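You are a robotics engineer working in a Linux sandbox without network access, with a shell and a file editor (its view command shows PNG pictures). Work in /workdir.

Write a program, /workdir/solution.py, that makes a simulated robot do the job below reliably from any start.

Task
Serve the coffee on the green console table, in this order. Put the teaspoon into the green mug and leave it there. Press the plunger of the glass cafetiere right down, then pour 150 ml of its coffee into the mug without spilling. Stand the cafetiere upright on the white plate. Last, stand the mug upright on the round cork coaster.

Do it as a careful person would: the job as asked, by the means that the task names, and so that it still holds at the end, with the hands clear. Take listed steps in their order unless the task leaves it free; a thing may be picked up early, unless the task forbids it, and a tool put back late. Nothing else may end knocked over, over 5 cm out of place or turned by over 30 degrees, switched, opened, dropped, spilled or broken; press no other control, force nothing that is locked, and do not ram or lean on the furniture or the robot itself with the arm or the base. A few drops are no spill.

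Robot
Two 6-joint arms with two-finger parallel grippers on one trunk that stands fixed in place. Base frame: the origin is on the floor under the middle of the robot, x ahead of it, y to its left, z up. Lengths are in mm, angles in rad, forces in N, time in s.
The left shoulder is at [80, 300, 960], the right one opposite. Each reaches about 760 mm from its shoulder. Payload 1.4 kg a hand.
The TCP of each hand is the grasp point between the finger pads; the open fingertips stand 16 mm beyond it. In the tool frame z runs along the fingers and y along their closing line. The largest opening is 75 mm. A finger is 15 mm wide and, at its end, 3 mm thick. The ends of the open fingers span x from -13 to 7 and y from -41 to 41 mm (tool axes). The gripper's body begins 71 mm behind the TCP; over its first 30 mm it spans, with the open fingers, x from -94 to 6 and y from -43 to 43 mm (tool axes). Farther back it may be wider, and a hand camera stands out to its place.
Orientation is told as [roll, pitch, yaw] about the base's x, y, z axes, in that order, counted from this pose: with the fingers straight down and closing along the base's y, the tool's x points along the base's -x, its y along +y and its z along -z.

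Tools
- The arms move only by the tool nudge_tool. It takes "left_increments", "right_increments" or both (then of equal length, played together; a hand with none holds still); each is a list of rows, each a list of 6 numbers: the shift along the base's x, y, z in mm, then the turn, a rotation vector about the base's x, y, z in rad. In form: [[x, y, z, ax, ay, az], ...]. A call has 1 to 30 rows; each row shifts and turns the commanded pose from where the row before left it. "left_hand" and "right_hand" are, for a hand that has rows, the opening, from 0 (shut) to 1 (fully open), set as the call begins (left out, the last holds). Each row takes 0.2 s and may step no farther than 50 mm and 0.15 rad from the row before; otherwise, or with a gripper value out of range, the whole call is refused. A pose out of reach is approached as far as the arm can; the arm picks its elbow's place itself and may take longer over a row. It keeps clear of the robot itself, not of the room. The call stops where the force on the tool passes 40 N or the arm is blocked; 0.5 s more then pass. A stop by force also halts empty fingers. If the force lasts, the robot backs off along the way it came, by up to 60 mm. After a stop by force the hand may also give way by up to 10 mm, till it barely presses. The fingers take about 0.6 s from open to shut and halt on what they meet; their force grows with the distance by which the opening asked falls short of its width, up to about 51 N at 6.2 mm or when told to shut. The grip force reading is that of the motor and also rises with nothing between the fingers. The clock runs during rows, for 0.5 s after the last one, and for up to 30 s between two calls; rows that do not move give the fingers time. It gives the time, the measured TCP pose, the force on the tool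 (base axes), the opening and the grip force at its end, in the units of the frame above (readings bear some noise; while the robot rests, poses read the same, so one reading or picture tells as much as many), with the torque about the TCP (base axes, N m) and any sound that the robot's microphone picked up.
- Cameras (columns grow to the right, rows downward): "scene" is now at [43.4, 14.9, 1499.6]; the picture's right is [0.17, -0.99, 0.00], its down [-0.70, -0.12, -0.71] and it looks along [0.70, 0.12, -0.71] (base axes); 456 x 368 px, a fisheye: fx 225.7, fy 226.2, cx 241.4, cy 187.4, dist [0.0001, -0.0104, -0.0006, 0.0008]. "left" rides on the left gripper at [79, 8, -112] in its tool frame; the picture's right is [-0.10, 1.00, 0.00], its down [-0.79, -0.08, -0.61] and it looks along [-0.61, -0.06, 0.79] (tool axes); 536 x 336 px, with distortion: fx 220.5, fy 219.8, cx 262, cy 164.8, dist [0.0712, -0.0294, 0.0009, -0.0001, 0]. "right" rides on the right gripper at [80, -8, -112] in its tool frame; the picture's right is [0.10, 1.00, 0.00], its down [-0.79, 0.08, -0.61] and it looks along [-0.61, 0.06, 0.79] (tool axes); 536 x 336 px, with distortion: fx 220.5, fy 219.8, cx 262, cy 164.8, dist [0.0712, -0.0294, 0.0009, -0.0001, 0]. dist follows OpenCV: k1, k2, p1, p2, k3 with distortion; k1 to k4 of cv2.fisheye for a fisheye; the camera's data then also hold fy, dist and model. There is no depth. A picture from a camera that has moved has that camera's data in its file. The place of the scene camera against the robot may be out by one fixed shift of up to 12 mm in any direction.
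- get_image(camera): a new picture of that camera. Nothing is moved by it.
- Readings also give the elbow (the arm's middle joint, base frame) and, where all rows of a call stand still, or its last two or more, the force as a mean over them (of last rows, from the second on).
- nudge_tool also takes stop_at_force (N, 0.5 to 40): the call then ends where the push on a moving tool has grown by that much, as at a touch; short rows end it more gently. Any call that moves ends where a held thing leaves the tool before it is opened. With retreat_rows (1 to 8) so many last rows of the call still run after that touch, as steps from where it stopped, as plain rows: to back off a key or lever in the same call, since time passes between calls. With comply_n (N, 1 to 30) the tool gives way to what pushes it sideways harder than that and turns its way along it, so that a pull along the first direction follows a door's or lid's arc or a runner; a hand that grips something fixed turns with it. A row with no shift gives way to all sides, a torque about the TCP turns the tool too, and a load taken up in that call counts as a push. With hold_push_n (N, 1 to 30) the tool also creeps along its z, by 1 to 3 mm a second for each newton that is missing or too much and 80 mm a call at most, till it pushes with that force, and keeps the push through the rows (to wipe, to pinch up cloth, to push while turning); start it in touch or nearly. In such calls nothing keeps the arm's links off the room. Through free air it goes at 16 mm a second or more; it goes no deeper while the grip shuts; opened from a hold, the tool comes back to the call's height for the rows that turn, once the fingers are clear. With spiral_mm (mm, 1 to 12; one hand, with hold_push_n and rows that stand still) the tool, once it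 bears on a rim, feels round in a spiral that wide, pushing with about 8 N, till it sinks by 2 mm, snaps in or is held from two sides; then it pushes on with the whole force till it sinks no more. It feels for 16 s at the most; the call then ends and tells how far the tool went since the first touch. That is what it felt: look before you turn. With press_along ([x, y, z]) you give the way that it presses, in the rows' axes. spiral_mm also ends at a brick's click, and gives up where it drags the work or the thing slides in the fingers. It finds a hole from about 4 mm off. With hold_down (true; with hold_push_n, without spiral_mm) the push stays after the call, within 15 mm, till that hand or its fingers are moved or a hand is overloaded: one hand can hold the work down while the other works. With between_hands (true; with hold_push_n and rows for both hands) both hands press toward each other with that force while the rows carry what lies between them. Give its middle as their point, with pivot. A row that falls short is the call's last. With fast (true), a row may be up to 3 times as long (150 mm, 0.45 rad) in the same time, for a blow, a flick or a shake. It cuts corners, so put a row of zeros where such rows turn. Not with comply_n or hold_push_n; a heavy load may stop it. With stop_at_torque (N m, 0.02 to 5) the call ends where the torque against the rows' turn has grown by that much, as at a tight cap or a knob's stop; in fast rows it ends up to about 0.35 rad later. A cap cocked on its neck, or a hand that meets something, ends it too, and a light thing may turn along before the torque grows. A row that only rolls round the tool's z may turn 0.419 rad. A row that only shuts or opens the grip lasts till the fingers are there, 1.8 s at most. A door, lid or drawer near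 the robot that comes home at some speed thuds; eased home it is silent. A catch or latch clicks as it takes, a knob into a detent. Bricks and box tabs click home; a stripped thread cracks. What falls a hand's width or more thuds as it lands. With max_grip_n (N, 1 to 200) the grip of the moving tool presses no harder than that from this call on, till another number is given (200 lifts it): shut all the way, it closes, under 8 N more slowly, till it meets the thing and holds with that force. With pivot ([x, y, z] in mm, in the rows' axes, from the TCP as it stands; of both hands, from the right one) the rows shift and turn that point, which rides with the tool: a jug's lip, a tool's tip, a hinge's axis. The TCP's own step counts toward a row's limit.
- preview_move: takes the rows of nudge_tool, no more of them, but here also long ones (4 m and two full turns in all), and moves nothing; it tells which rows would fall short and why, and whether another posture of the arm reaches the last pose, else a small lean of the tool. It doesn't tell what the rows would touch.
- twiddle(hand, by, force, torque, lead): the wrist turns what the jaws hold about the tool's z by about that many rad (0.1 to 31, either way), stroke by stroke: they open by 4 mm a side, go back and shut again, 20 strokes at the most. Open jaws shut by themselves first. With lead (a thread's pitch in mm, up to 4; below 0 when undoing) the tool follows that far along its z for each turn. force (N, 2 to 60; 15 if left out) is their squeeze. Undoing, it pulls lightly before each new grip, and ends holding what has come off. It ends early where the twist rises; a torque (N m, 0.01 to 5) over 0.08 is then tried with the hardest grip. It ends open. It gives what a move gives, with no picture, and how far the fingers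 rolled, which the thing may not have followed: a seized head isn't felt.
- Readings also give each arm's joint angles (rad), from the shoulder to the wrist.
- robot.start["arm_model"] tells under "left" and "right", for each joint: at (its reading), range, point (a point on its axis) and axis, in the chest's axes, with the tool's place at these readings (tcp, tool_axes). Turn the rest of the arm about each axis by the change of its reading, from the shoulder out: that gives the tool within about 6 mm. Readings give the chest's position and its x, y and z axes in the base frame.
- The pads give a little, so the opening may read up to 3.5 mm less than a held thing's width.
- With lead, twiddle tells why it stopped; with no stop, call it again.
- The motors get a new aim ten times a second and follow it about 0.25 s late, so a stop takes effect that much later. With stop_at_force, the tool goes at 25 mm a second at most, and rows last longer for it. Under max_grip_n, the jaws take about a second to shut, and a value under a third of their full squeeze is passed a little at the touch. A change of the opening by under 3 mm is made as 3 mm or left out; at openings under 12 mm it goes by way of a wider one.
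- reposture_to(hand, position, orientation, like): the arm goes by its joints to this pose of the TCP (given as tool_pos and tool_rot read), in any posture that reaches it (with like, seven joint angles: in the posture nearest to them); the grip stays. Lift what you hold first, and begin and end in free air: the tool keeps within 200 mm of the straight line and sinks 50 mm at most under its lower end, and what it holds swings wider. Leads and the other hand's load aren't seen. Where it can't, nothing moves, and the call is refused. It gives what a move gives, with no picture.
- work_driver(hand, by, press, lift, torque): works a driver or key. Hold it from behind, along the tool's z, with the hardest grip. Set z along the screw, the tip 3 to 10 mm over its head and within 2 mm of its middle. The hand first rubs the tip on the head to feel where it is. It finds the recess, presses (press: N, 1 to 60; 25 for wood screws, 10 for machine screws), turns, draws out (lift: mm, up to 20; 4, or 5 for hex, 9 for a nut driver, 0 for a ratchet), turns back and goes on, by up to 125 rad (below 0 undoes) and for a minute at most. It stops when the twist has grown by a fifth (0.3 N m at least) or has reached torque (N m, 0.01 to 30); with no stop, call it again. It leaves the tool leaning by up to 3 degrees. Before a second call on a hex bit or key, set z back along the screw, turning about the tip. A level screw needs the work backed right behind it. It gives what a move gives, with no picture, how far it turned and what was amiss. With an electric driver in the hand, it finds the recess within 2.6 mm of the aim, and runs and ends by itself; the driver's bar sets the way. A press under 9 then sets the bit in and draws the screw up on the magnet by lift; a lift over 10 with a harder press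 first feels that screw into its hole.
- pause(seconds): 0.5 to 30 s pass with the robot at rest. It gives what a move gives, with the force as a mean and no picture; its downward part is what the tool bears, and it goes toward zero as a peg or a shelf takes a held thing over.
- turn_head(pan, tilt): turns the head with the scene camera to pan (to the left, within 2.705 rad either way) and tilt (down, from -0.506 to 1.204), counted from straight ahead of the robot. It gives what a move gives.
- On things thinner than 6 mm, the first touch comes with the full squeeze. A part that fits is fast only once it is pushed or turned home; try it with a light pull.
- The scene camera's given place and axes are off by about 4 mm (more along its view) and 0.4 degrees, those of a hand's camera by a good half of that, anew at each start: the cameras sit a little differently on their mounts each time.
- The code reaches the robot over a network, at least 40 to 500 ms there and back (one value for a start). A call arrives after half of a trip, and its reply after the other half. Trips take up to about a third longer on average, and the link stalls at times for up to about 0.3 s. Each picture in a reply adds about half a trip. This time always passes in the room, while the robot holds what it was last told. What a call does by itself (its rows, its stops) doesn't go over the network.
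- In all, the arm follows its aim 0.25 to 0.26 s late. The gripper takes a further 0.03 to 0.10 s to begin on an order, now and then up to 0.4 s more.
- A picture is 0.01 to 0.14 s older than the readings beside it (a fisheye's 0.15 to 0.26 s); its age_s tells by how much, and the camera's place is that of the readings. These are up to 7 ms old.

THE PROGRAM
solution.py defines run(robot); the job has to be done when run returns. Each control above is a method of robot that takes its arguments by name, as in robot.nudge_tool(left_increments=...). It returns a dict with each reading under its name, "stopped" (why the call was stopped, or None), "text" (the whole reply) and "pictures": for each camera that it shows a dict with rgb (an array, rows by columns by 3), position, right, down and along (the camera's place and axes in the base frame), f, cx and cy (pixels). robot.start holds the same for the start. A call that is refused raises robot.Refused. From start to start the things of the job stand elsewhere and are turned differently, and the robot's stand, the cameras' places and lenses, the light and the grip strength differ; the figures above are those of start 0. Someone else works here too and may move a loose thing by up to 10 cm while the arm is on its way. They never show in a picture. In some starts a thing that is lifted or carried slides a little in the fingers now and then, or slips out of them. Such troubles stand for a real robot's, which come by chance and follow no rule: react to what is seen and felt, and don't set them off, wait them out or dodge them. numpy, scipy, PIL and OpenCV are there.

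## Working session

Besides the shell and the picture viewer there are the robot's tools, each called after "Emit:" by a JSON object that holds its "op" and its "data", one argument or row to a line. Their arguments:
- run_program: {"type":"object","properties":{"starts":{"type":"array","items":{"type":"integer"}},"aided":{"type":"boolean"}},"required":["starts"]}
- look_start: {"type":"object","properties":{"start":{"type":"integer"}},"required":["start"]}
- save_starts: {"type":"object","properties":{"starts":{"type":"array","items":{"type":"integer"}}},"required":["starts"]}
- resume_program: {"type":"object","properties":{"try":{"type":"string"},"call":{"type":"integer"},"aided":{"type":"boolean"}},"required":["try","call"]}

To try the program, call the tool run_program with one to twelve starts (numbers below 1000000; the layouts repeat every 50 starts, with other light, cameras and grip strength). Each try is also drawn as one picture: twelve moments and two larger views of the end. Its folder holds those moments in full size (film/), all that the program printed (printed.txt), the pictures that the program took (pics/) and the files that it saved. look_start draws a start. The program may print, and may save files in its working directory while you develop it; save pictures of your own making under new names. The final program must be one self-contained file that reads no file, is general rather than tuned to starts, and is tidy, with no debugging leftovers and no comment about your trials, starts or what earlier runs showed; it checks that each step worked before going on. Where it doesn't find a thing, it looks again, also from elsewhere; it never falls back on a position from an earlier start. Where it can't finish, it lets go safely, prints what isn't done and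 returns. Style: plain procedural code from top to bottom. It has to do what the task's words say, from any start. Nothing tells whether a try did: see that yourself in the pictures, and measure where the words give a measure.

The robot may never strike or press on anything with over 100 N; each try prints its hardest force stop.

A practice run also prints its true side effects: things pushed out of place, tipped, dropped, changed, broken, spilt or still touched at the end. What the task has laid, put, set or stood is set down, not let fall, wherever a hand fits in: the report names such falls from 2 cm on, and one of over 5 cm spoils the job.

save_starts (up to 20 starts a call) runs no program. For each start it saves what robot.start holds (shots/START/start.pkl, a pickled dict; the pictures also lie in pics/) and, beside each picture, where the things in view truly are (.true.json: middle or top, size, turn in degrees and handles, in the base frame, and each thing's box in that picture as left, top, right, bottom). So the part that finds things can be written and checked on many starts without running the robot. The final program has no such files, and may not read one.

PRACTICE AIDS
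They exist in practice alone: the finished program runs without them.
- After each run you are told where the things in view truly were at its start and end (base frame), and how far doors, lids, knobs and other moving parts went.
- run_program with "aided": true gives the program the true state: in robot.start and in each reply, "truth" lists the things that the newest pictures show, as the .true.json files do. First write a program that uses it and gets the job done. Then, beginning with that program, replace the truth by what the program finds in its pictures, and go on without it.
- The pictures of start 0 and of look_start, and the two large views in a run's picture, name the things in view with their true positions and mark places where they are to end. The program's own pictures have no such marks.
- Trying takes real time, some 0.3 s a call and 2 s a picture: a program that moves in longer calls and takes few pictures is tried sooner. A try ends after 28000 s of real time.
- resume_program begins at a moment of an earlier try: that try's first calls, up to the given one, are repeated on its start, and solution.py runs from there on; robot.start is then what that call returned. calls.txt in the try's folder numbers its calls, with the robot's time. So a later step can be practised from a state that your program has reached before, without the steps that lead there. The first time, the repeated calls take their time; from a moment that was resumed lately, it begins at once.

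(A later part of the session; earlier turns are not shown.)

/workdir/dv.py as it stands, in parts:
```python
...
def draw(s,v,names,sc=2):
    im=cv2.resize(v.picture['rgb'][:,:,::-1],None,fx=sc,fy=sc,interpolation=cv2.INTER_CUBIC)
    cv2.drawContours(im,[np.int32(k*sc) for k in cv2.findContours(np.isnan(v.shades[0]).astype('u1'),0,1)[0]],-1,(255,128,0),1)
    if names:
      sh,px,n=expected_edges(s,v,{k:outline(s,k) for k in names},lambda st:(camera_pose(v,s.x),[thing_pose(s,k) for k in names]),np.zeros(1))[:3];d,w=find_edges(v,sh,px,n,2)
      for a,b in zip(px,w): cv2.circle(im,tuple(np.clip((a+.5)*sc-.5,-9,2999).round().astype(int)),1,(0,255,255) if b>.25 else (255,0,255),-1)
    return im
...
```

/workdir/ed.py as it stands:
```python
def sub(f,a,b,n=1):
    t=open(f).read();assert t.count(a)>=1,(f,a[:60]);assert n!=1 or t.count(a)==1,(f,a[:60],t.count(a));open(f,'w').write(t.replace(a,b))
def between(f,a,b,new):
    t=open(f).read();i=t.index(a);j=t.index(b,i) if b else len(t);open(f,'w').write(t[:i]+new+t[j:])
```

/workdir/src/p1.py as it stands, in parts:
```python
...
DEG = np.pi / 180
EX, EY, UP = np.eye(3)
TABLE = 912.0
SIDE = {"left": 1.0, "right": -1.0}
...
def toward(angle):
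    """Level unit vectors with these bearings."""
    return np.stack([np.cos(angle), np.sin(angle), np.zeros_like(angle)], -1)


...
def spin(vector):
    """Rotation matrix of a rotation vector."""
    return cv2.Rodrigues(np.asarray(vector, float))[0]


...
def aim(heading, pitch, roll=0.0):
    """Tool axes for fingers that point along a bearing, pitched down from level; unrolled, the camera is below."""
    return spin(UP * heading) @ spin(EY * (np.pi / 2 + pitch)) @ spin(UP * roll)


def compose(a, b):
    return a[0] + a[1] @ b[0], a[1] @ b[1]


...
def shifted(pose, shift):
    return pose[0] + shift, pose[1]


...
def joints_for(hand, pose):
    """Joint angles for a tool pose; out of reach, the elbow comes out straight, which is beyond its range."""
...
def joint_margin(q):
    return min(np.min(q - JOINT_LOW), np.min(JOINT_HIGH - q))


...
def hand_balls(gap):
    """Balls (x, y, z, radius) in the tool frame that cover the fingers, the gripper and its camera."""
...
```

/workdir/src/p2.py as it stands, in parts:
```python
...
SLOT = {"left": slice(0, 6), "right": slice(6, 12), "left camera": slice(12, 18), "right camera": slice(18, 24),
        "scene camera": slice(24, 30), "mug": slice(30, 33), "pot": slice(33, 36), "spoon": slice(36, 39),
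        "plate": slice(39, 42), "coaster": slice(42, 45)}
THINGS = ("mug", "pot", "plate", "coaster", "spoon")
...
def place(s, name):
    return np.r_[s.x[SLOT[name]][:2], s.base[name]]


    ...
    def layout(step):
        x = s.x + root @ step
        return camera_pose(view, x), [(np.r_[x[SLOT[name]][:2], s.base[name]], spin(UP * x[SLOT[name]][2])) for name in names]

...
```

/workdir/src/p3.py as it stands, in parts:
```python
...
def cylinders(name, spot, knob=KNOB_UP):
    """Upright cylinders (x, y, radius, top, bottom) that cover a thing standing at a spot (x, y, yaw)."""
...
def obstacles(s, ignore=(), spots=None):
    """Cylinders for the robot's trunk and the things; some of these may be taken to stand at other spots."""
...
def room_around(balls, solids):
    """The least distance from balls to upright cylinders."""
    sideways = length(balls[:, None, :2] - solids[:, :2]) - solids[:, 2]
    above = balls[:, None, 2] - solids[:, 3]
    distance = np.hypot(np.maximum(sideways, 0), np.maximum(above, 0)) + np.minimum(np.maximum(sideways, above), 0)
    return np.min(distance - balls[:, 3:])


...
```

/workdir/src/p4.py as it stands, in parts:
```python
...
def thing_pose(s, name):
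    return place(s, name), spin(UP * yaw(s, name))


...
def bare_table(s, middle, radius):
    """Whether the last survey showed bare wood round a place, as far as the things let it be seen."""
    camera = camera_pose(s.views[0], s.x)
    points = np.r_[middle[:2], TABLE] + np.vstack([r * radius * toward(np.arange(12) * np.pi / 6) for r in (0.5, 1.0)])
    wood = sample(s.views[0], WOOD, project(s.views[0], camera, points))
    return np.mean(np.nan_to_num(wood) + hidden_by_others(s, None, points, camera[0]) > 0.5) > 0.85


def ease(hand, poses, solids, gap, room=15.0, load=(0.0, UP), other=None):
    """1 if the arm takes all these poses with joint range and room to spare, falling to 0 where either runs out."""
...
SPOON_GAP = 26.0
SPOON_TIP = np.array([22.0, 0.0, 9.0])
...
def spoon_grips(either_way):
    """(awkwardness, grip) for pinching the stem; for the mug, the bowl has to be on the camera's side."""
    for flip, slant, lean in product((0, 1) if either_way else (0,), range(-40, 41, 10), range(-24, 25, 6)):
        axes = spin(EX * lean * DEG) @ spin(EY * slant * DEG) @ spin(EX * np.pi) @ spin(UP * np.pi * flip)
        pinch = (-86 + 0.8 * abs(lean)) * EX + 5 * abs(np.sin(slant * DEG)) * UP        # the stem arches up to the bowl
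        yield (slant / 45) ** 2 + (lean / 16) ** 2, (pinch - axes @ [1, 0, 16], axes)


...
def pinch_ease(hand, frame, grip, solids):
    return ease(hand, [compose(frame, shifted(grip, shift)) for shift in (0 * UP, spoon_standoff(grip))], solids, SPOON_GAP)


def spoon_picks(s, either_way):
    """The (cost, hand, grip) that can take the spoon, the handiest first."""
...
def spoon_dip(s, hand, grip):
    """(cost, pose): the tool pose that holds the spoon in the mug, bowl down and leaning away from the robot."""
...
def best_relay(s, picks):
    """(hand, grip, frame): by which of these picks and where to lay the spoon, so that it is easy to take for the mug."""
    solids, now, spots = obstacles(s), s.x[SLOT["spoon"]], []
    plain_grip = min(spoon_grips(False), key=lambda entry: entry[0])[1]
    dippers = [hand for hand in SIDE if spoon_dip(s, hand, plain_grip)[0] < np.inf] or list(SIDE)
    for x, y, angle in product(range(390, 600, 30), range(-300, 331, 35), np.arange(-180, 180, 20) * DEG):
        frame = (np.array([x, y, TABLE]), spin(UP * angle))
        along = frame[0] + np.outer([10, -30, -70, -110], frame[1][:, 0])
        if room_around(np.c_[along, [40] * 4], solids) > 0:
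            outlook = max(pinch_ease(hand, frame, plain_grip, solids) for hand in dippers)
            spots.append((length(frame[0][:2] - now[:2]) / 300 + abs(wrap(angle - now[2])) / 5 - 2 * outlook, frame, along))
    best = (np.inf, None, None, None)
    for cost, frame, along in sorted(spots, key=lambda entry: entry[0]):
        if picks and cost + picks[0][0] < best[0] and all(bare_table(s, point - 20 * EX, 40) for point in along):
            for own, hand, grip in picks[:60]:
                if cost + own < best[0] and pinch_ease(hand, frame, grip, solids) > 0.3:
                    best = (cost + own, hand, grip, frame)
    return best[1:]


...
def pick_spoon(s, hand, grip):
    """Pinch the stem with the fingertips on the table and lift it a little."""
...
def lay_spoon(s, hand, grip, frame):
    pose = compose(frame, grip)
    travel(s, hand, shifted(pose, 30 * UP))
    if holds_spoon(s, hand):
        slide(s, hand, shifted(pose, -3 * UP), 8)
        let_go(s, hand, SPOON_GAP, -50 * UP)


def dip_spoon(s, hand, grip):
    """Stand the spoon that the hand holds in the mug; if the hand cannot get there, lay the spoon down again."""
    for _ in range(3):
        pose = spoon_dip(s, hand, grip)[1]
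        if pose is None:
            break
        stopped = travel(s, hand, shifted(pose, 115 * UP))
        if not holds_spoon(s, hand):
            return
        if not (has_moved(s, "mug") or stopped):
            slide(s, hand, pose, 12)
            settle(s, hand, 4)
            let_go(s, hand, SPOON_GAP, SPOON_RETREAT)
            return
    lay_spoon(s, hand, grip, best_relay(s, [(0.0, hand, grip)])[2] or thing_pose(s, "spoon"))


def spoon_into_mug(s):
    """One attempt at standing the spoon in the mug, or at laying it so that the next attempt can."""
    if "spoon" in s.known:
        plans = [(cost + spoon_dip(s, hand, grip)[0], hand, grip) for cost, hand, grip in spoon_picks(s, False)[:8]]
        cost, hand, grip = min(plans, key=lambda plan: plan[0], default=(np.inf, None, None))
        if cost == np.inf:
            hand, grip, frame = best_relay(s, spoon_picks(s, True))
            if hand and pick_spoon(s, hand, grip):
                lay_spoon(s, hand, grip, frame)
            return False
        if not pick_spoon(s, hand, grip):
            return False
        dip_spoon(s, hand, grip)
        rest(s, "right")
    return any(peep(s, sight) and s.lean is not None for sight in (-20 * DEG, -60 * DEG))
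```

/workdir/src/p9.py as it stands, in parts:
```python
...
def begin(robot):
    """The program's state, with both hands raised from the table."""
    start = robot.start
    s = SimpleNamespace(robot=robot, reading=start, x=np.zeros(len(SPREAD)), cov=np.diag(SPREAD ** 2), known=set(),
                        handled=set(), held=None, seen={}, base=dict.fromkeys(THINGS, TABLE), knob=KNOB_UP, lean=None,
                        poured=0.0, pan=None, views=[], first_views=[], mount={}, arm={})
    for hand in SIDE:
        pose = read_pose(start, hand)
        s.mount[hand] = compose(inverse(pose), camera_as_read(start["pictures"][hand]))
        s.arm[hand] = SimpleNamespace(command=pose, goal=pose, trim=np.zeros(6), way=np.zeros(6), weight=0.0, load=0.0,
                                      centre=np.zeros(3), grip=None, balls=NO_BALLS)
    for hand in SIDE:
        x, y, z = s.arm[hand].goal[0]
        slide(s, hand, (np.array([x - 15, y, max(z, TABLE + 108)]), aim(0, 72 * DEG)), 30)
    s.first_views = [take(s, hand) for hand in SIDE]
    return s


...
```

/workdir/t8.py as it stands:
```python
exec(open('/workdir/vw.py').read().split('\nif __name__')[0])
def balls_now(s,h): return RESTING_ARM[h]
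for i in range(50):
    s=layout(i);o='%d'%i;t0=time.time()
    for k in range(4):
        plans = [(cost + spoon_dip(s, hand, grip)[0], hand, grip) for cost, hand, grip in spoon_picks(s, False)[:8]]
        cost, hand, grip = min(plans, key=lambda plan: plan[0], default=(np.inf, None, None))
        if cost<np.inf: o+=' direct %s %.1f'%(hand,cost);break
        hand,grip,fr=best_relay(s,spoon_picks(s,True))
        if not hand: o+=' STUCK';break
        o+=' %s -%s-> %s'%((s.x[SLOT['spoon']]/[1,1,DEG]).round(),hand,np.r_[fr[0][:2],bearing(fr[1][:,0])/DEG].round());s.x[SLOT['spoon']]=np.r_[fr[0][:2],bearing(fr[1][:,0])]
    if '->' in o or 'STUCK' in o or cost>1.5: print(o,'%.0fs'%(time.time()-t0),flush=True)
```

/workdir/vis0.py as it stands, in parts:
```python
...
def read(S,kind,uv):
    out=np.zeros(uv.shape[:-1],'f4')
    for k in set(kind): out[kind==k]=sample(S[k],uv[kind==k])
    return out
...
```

```bash
cd /workdir && cat > t10.py <<'E'
exec(open('/workdir/vw.py').read().split('\nif __name__')[0])
def fp(p):
    z=p[1][:,2];h,pp=np.arctan2(z[1], z[0]), -np.arcsin(z[2]); m = aim(h, pp).T @ p[1];return '%s h%.0f p%.0f r%.0f'%(p[0].round(0),h/DEG,pp/DEG,np.arctan2(m[1, 0], m[0, 0]) / DEG)
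for i in (43,13,33,26,10,1):
    s=layout(i);print(i,{k:(s.x[SLOT[k]]/[1,1,DEG]).round().tolist() for k in THINGS})
    for ew in (False,True):
        P=spoon_picks(s,ew);print(' either',ew,len(P),[(round(c,1),h,fp(g)) for c,h,g in P[:3]])
    for c,h,g in spoon_picks(s,False)[:3]:
        d=spoon_dip(s,h,g);print('  dip',h,round(c,1),round(d[0],1),d[1] and fp(d[1]))
E
export OMP_NUM_THREADS=1 OPENBLAS_NUM_THREADS=1; python t10.py; ls shots/43 shots/43/* | head
```

```text
43 {'mug': [536.0, 163.0, 81.0], 'pot': [531.0, -96.0, -134.0], 'plate': [528.0, -365.0, -92.0], 'coaster': [706.0, 266.0, 167.0], 'spoon': [646.0, 67.0, 13.0]}
 either False 0 []
 either True 4 [(0.9, 'left', '[-91.   1.  16.] h-7 p50 r-9'), (np.float64(1.4), 'left', '[-96.   0.  16.] h-0 p50 r-0'), (np.float64(1.8), 'left', '[-84.   3.  17.] h-20 p58 r-23')]
13 {'mug': [638.0, 126.0, -175.0], 'pot': [605.0, -137.0, -127.0], 'plate': [481.0, -380.0, -170.0], 'coaster': [507.0, 291.0, -60.0], 'spoon': [464.0, -27.0, -57.0]}
 either False 19 [(0.6, 'right', '[-75.  -3.  16.] h130 p74 r-51'), (0.8, 'right', '[-72.  -3.  17.] h150 p67 r-32'), (np.float64(0.8), 'right', '[-77.  -3.  16.] h90 p78 r-90')]
 either True 70 [(0.0, 'left', '[-88.   0.  17.] h-0 p80 r-0'), (0.2, 'left', '[-83.  -2.  17.] h31 p78 r31'), (0.2, 'left', '[-91.   0.  17.] h-0 p70 r-0')]
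  dip right 0.6 inf None
  dip right 0.8 inf None
  dip right 0.8 inf None
33 {'mug': [565.0, 57.0, -143.0], 'pot': [565.0, -134.0, -127.0], 'plate': [501.0, -371.0, -169.0], 'coaster': [490.0, 329.0, -120.0], 'spoon': [431.0, 43.0, -79.0]}
 either False 13 [(0.9, 'right', '[-72.  -1.  16.] h173 p50 r-9'), (1.0, 'right', '[-69.  -3.  17.] h160 p58 r-23'), (1.4, 'right', '[-67.  -3.  16.] h166 p49 r-18')]
 either True 52 [(0.0, 'left', '[-88.   0.  17.] h-0 p80 r-0'), (0.2, 'left', '[-83.  -2.  17.] h31 p78 r31'), (0.2, 'left', '[-91.   0.  17.] h-0 p70 r-0')]
  dip right 0.9 inf None
  dip right 1.0 inf None
  dip right 1.4 inf None
26 {'mug': [555.0, 157.0, 50.0], 'pot': [546.0, -4.0, -30.0], 'plate': [501.0, -345.0, 94.0], 'coaster': [547.0, 360.0, -22.0], 'spoon': [442.0, 25.0, -77.0]}
 either False 12 [(1.0, 'right', '[-69.  -3.  17.] h160 p58 r-23'), (np.float64(1.3), 'right', '[-74.  -2.  17.] h170 p59 r-12'), (np.float64(1.5), 'right', '[-72.  -3.  17.] h150 p67 r-32')]
 either True 46 [(0.2, 'left', '[-83.  -2.  17.] h31 p78 r31'), (0.2, 'left', '[-91.   0.  17.] h-0 p70 r-0'), (0.3, 'left', '[-86.   2.  17.] h-16 p69 r-17')]
  dip right 1.0 inf None
  dip right 1.3 inf None
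  dip right 1.5 2.2 [ 567.  165. 1022.] h28 p-0 r-0
10 {'mug': [536.0, 88.0, 63.0], 'pot': [434.0, -54.0, -173.0], 'plate': [415.0, -339.0, -90.0], 'coaster': [426.0, 343.0, -6.0], 'spoon': [347.0, 107.0, -180.0]}
 either False 28 [(0.4, 'left', '[-79.   0.  17.] h-180 p60 r0'), (0.6, 'left', '[-74.   2.  17.] h-170 p59 r12'), (0.6, 'left', '[-74.  -2.  17.] h170 p59 r-12')]
 either True 28 [(0.4, 'left', '[-79.   0.  17.] h-180 p60 r0'), (0.6, 'left', '[-74.   2.  17.] h-170 p59 r12'), (0.6, 'left', '[-74.  -2.  17.] h170 p59 r-12')]
  dip left 0.4 inf None
  dip left 0.6 inf None
  dip left 0.6 inf None
1 {'mug': [566.0, 10.0, -5.0], 'pot': [526.0, -127.0, -19.0], 'plate': [488.0, -342.0, -163.0], 'coaster': [537.0, 172.0, 107.0], 'spoon': [446.0, -4.0, -87.0]}
 either False 19 [(0.6, 'right', '[-74.  -2.  17.] h170 p59 r-12'), (np.float64(1.0), 'right', '[-72.  -3.  17.] h150 p67 r-32'), (1.0, 'right', '[-69.  -3.  17.] h160 p58 r-23')]
 either True 51 [(0.2, 'left', '[-83.  -2.  17.] h31 p78 r31'), (0.2, 'left', '[-91.   0.  17.] h-0 p70 r-0'), (0.3, 'left', '[-86.  -2.  17.] h16 p69 r17')]
  dip right 0.6 inf None
  dip right 1.0 2.0 [ 579.   15. 1022.] h16 p-0 r0
  dip right 1.0 inf None
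shots/43/start.pkl

shots/43:
pics
start.pkl

shots/43/pics:
000_left.json
000_left.png
000_left.true.json
```

```bash
cd /workdir && python - <<'E'
from ed import *
sub('src/p4.py','product(range(390, 600, 30), range(-300, 331, 35), np.arange(-180, 180, 20) * DEG)','product(range(390, 661, 30), range(-300, 401, 35), np.arange(-180, 180, 20) * DEG)')
sub('src/p4.py','room_around(np.c_[along, [40] * 4], solids)','room_around(np.c_[along, [30] * 4], solids)')
sub('src/p4.py','''        if cost == np.inf:
            hand, grip, frame = best_relay(s, spoon_picks(s, True))
            if hand and pick_spoon(s, hand, grip):
                lay_spoon(s, hand, grip, frame)
            return False
        if not pick_spoon(s, hand, grip):
            return False
        dip_spoon(s, hand, grip)
''','''        relay = best_relay(s, spoon_picks(s, True)) if cost > 4 + s.relays else None
        if relay:
            if pick_spoon(s, *relay[:2]):
                s.relays += 1
                lay_spoon(s, *relay)
            return False
        if cost == np.inf or not pick_spoon(s, hand, grip):
            return False
        dip_spoon(s, hand, grip)
''')
sub('src/p4.py','''    best = (np.inf, None, None, None)
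    for cost, frame, along''','''    best = (np.inf, None)
    for cost, frame, along''')
sub('src/p4.py','''best = (cost + own, hand, grip, frame)
    return best[1:]''','''best = (cost + own, (hand, grip, frame))
    return best[1]''')
sub('src/p4.py','''    lay_spoon(s, hand, grip, best_relay(s, [(0.0, hand, grip)])[2] or thing_pose(s, "spoon"))''','''    lay_spoon(s, *(best_relay(s, [(0.0, hand, grip)]) or (hand, grip, thing_pose(s, "spoon"))))''')
sub('src/p9.py','poured=0.0, pan=None','poured=0.0, relays=0, pan=None')
sub('t8.py','''        if cost<np.inf: o+=' direct %s %.1f'%(hand,cost);break
        hand,grip,fr=best_relay(s,spoon_picks(s,True))
        if not hand: o+=' STUCK';break
''','''        if cost<4+k: o+=' direct %s %.1f'%(hand,cost);break
        r=best_relay(s,spoon_picks(s,True))
        if not r: o+=' STUCK %.1f'%cost;break
        hand,grip,fr=r
''')
sub('t8.py','range(50)','(2,10,13,33,41,43,44)')
E
export OMP_NUM_THREADS=1 OPENBLAS_NUM_THREADS=1; python t8.py
```

```text
2 [523. -68.  48.] -right-> [480. -55. 100.] direct right 1.3 1s
10 [ 347.  107. -180.] -left-> [ 420.  155. -100.] direct left 0.2 1s
13 [464. -27. -57.] -left-> [480.  85. -80.] direct left 1.9 1s
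33 [431.  43. -79.] -left-> [510. 120. -80.] direct left 0.6 1s
41 [507.  35. -10.] -left-> [480.  85. -80.] direct left 1.6 1s
43 [646.  67.  13.] -left-> [600.  85.  20.] [600.  85.  20.] -left-> [600.  85.  20.] [600.  85.  20.] -left-> [600.  85.  20.] [600.  85.  20.] -left-> [600.  85.  20.] 4s
44 [588. 191.  17.] -left-> [510. 120. -80.] direct left 1.7 1s
```

```bash
cd /workdir && cat > t10.py <<'E'
exec(open('/workdir/vw.py').read().split('\nif __name__')[0])
s=layout(43);s.x[SLOT['spoon']]=[600,85,20*DEG]
print(len(spoon_picks(s,True)),[(round(c,1),h) for c,h,g in spoon_picks(s,True)[:20]])
plain_grip = min(spoon_grips(False), key=lambda entry: entry[0])[1]
print([spoon_dip(s,h,plain_grip)[0] for h in SIDE])
solids=obstacles(s);out=[]
for x, y, angle in product(range(390, 661, 30), range(-300, 401, 35), np.arange(-180, 180, 20) * DEG):
    frame = (np.array([x, y, TABLE]), spin(UP * angle));along = frame[0] + np.outer([10, -30, -70, -110], frame[1][:, 0])
    if room_around(np.c_[along, [30] * 4], solids) > 0 and along[:,0].min()>470:
        o=[pinch_ease(h,frame,plain_grip,solids) for h in SIDE]
        if max(o)>0.2: out.append((x,y,round(angle/DEG),np.round(o,1).tolist(),all(bare_table(s, point - 20 * EX, 40) for point in along)))
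print(len(out));print(*out[:40],sep='\n')
cv2.imwrite('v/a.png',draw(s,s.views[0],sorted(s.known),2))
E
export OMP_NUM_THREADS=1 OPENBLAS_NUM_THREADS=1; python t10.py
```

```text
9 [(np.float64(0.6), 'left'), (0.8, 'right'), (0.9, 'right'), (np.float64(1.0), 'left'), (np.float64(1.0), 'right'), (np.float64(1.1), 'left'), (np.float64(1.2), 'left'), (1.4, 'right'), (np.float64(2.8), 'right')]
[np.float64(0.057463725919557576), np.float64(0.901699438240189)]
0
```

View /workdir/v/a.png

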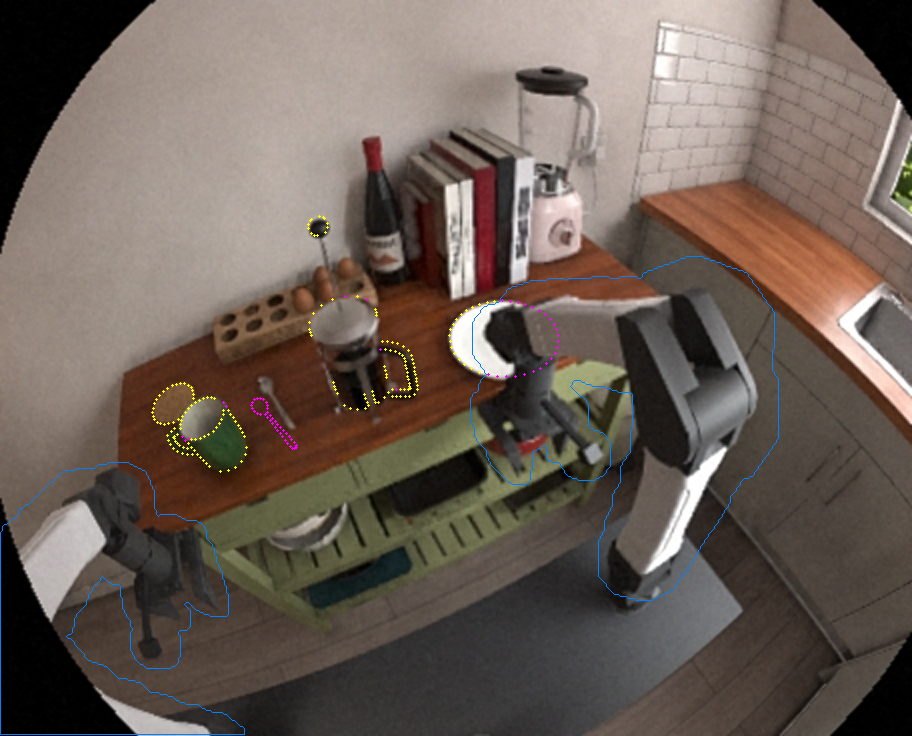

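```bash
cd /workdir && cat > t11.py <<'E'
exec(open('/workdir/vw.py').read().split('\nif __name__')[0])
def fp(p):
    z=p[1][:,2];h,pp=np.arctan2(z[1], z[0]), -np.arcsin(z[2]); m = aim(h, pp).T @ p[1];return '%s h%.0f p%.0f r%.0f'%(p[0].round(0),h/DEG,pp/DEG,np.arctan2(m[1, 0], m[0, 0]) / DEG)
def spoon_dip(s, hand, grip):
    mug, best = place(s, "mug"), (np.inf, None)
    solids, rim, balls = obstacles(s, ["mug"]), np.array(cylinders("mug", s.x[SLOT["mug"]])), hand_balls(SPOON_GAP)
    for lean, tilt, twirl in product(np.arange(-60, 121, 15) * DEG, (18 * DEG, 11 * DEG), np.arange(0, 360, 15) * DEG):
        axes = spin(UP * lean) @ spin(EY * (np.pi / 2 + tilt)) @ spin(EX * twirl)
        tcp, tool = compose((mug - 10 * toward(lean) + 12 * UP - axes @ SPOON_TIP, axes), grip)
        cost = ((lean - 15 * DEG) / (70 * DEG)) ** 2 + (18 * DEG - tilt) * 4
        if cost > best[0] or joint_margin(joints_for(hand, (tcp, tool))) < 0: continue
        lift = max(0, 3 - room_around(np.c_[tcp + balls[:, :3] @ tool.T, balls[:, 3]], rim))
        pose = (tcp + lift * UP, tool)
        cost += (lift / 8) ** 2
        if lift < 14 and cost < best[0]:
            spare = ease(hand, [pose, shifted(pose, 110 * UP)], solids, SPOON_GAP)
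            if spare > 0.15 and cost + 2 * (1 - spare) < best[0]:
                best = (cost + 2 * (1 - spare), pose, lean, lift, twirl)
    return best
for i in eval(sys.argv[1]):
    s=layout(i);t0=time.time();best=(np.inf,)
    for c,h,g in spoon_picks(s,True):
        if c>best[0]: break
        d=spoon_dip(s,h,g)
        if c+d[0]<best[0]: best=(c+d[0],c,h,g,d)
    if len(best)>1:
        _,c,h,g,d=best;print(i,'%.1f=%.1f+%.1f'%(best[0],c,d[0]),h,fp(g),'|',fp(d[1]),'lean %.0f lift %.0f tw %.0f'%(d[2]/DEG,d[3],d[4]/DEG),(joints_for(h,d[1])/DEG).round(),'%.0fs'%(time.time()-t0),flush=True)
    else: print(i,'none')
E
export OMP_NUM_THREADS=1 OPENBLAS_NUM_THREADS=1; python t11.py "range(0,50,2)" > v/a.txt & python t11.py "range(1,50,2)" > v/b.txt; wait; sort -n v/a.txt v/b.txt | sed -E 's/\. +/ /g; s/ +/ /g; s/\.\]/]/g'
```

```text
0 0.2=0.2+0.0 left [-79 2 17] h-149 p78 r31 | [ 614 180 1023] h21 p8 r2 lean 15 lift 0 tw 180 [-24 26 99 -24 -44 -6] 0s
1 1.8=1.0+0.7 left [-95 0 16] h-0 p60 r180 | [ 566 38 1035] h-39 p24 r-19 lean 75 lift 0 tw 285 [-22 23 87 4 15 -12] 2s
2 none
3 0.3=0.2+0.0 left [-79 2 17] h-149 p78 r31 | [ 648 86 1023] h6 p8 r-3 lean 15 lift 0 tw 195 [-28 35 86 -22 -34 -8] 0s
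4 0.7=0.7+0.0 left [-85 -2 16] h31 p78 r-149 | [ 591 160 1028] h8 p28 r-2 lean 15 lift 0 tw 180 [-21 22 86 13 -26 -17] 0s
5 2.8=1.6+1.3 left [-70 5 16] h-120 p69 r62 | [ 643 160 1023] h18 p8 r1 lean 15 lift 9 tw 195 [-24 32 90 -22 -41 -6] 2s
6 0.9=0.6+0.3 left [-75 3 16] h-130 p74 r51 | [ 557 69 1023] h12 p8 r-1 lean 15 lift 4 tw 195 [-38 24 103 -24 -49 -10] 2s
7 0.9=0.6+0.3 left [-75 -3 16] h130 p74 r-51 | [ 649 115 1023] h18 p8 r1 lean 15 lift 4 tw 165 [-28 38 81 -17 -46 -7] 0s
8 0.1=0.1+0.0 left [-82 2 16] h-90 p84 r90 | [ 593 194 1025] h21 p18 r2 lean 15 lift 0 tw 180 [-22 21 95 -3 -41 -14] 0s
9 0.2=0.2+0.0 left [-79 2 17] h-149 p78 r31 | [ 628 187 1023] h21 p8 r2 lean 15 lift 0 tw 180 [-22 28 96 -24 -43 -5] 0s
10 2.8=1.1+1.6 left [-77 2 17] h-164 p69 r17 | [ 548 92 1025] h7 p-2 r-3 lean 15 lift 4 tw 195 [-35 21 119 -53 -42 -1] 2s
11 2.9=1.3+1.6 right [-70 -5 16] h120 p69 r-62 | [ 599 93 1023] h27 p8 r4 lean 15 lift 9 tw 150 [ 39 41 77 -20 12 5] 4s
12 0.4=0.4+0.0 right [-79 -2 17] h149 p78 r-31 | [ 562 51 1023] h9 p8 r-2 lean 15 lift 0 tw 180 [ 43 33 89 -23 34 4] 1s
13 3.9=0.6+3.3 right [-75 -3 16] h130 p74 r-51 | [ 638 119 1027] h32 p-5 r10 lean -30 lift 7 tw 105 [ 36 52 68 -35 5 9] 4s
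14 1.4=0.8+0.6 left [-92 0 16] h-0 p70 r180 | [ 620 74 1033] h-36 p19 r-19 lean 60 lift 0 tw 270 [-16 30 82 -2 19 -12] 1s
15 0.5=0.4+0.0 left [-92 0 16] h-0 p70 r180 | [ 563 74 1034] h-37 p28 r-18 lean 30 lift 0 tw 240 [-19 22 87 11 16 -9] 1s
16 0.7=0.7+0.1 left [-85 -2 16] h31 p78 r-149 | [ 633 131 1028] h-25 p21 r-15 lean 30 lift 1 tw 225 [-12 28 85 -1 12 -10] 1s
17 0.7=0.7+0.0 left [-79 2 17] h-149 p78 r31 | [ 650 90 1023] h6 p8 r-3 lean 15 lift 0 tw 195 [-27 35 86 -22 -33 -8] 1s
18 0.7=0.7+0.0 left [-88 -2 16] h16 p69 r-163 | [ 527 117 1030] h-10 p37 r-8 lean 15 lift 0 tw 195 [-24 14 91 22 -11 -16] 0s
19 3.4=1.0+2.4 right [-72 -3 17] h150 p67 r-32 | [ 610 93 1024] h18 p-2 r1 lean 15 lift 8 tw 165 [ 41 45 79 -36 23 0] 2s
20 0.6=0.4+0.2 left [-85 -2 16] h31 p78 r-149 | [ 637 143 1028] h-10 p21 r-15 lean 45 lift 1 tw 225 [-15 27 86 -2 -5 -17] 1s
21 0.8=0.8+0.0 left [-79 2 17] h-149 p78 r31 | [ 592 136 1023] h21 p8 r2 lean 15 lift 0 tw 180 [-30 26 99 -23 -50 -8] 1s
22 0.8=0.6+0.2 left [-90 0 16] h-0 p80 r180 | [ 645 122 1031] h-19 p19 r-16 lean 45 lift 0 tw 240 [-15 29 84 -5 4 -15] 1s
23 0.9=0.6+0.3 left [-75 3 16] h-130 p74 r51 | [ 663 190 1023] h12 p8 r-1 lean 15 lift 4 tw 195 [-18 32 91 -24 -29 -5] 1s
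24 2.8=1.5+1.3 left [-70 5 16] h-120 p69 r62 | [ 654 92 1023] h3 p8 r1 lean 0 lift 9 tw 195 [-26 35 86 -22 -29 -4] 2s
25 2.4=1.5+0.9 left [-73 5 15] h-90 p72 r90 | [ 642 70 1023] h3 p11 r1 lean 0 lift 5 tw 195 [-29 35 82 -15 -32 -6] 2s
26 2.8=0.4+2.3 left [-93 0 17] h-0 p60 r-0 | [ 543 177 1036] h34 p38 r160 lean 105 lift 1 tw 240 [-32 27 83 42 -46 107] 3s
27 0.1=0.1+0.0 left [-84 0 17] h-180 p80 r0 | [ 523 156 1027] h15 p8 r0 lean 15 lift 0 tw 180 [-31 9 121 -29 -45 -8] 0s
28 0.1=0.1+0.0 left [-82 2 16] h-90 p84 r90 | [ 538 35 1025] h6 p18 r-3 lean 15 lift 0 tw 195 [-40 22 94 -2 -43 -20] 0s
29 0.2=0.2+0.0 left [-85 -2 16] h31 p78 r-149 | [ 615 159 1028] h-8 p27 r-7 lean 15 lift 0 tw 195 [-15 24 86 7 -6 -10] 0s
30 0.2=0.2+0.0 left [-79 2 17] h-149 p78 r31 | [ 645 123 1023] h21 p8 r2 lean 15 lift 0 tw 180 [-28 38 81 -17 -49 -7] 0s
31 0.4=0.2+0.2 left [-85 -2 16] h31 p78 r-149 | [ 638 129 1028] h-10 p21 r-15 lean 45 lift 1 tw 225 [-17 28 85 -2 -7 -17] 0s
32 1.1=0.7+0.4 left [-92 0 16] h-0 p70 r180 | [ 622 100 1033] h-36 p19 r-19 lean 60 lift 0 tw 270 [-13 29 84 -2 22 -11] 2s
33 2.7=1.8+0.9 left [-85 3 16] h-20 p58 r157 | [ 566 84 1028] h-55 p19 r-16 lean 75 lift 3 tw 315 [-12 24 90 1 40 1] 3s
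34 0.9=0.7+0.2 left [-88 -2 16] h16 p69 r-163 | [ 604 176 1030] h-28 p26 r-18 lean 45 lift 1 tw 240 [-7 23 87 8 19 -8] 1s
35 0.3=0.3+0.0 left [-79 2 17] h-149 p78 r31 | [ 612 161 1023] h21 p8 r2 lean 15 lift 0 tw 180 [-26 27 97 -23 -46 -7] 0s
36 0.2=0.2+0.0 left [-79 2 17] h-149 p78 r31 | [ 555 151 1023] h21 p8 r2 lean 15 lift 0 tw 180 [-31 18 110 -26 -51 -8] 0s
37 0.1=0.1+0.0 left [-82 2 16] h-90 p84 r90 | [ 589 130 1025] h6 p18 r-3 lean 15 lift 0 tw 195 [-25 20 98 -8 -29 -13] 0s
38 0.8=0.6+0.2 left [-92 0 16] h-0 p70 r180 | [ 585 150 1034] h-22 p28 r-18 lean 45 lift 0 tw 240 [-12 19 90 9 9 -13] 1s
39 0.2=0.2+0.0 left [-82 2 16] h-90 p84 r90 | [ 606 112 1025] h6 p18 r-3 lean 15 lift 0 tw 195 [-26 25 91 -6 -30 -14] 0s
40 0.3=0.3+0.0 left [-85 -2 16] h31 p78 r-149 | [ 565 224 1028] h25 p28 r3 lean 15 lift 0 tw 165 [-19 18 91 17 -38 -21] 0s
41 none
42 0.1=0.1+0.0 left [-82 -2 16] h90 p84 r-90 | [ 637 115 1026] h-7 p17 r-7 lean 15 lift 1 tw 195 [-21 28 88 -9 -13 -11] 0s
43 4.0=1.4+2.6 left [-96 0 16] h-0 p50 r-0 | [ 524 183 1037] h29 p47 r157 lean 105 lift 0 tw 240 [-30 22 84 49 -36 106] 0s
44 none
45 0.6=0.6+0.0 left [-79 2 17] h-149 p78 r31 | [ 662 129 1023] h6 p8 r-3 lean 15 lift 0 tw 195 [-23 34 88 -23 -28 -7] 0s
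46 0.9=0.9+0.0 left [-79 2 17] h-149 p78 r31 | [ 618 167 1023] h21 p8 r2 lean 15 lift 0 tw 180 [-25 28 96 -23 -45 -6] 1s
47 0.2=0.2+0.0 left [-85 -2 16] h31 p78 r-149 | [ 602 160 1028] h-8 p27 r-7 lean 15 lift 0 tw 195 [-16 21 90 6 -7 -10] 0s
48 0.4=0.4+0.0 left [-79 2 17] h-149 p78 r31 | [ 539 43 1023] h21 p8 r2 lean 15 lift 0 tw 180 [-44 29 93 -14 -63 -14] 1s
49 0.3=0.3+0.0 left [-79 2 17] h-149 p78 r31 | [ 660 109 1023] h6 p8 r-3 lean 15 lift 0 tw 195 [-25 35 85 -22 -31 -7] 0s
```

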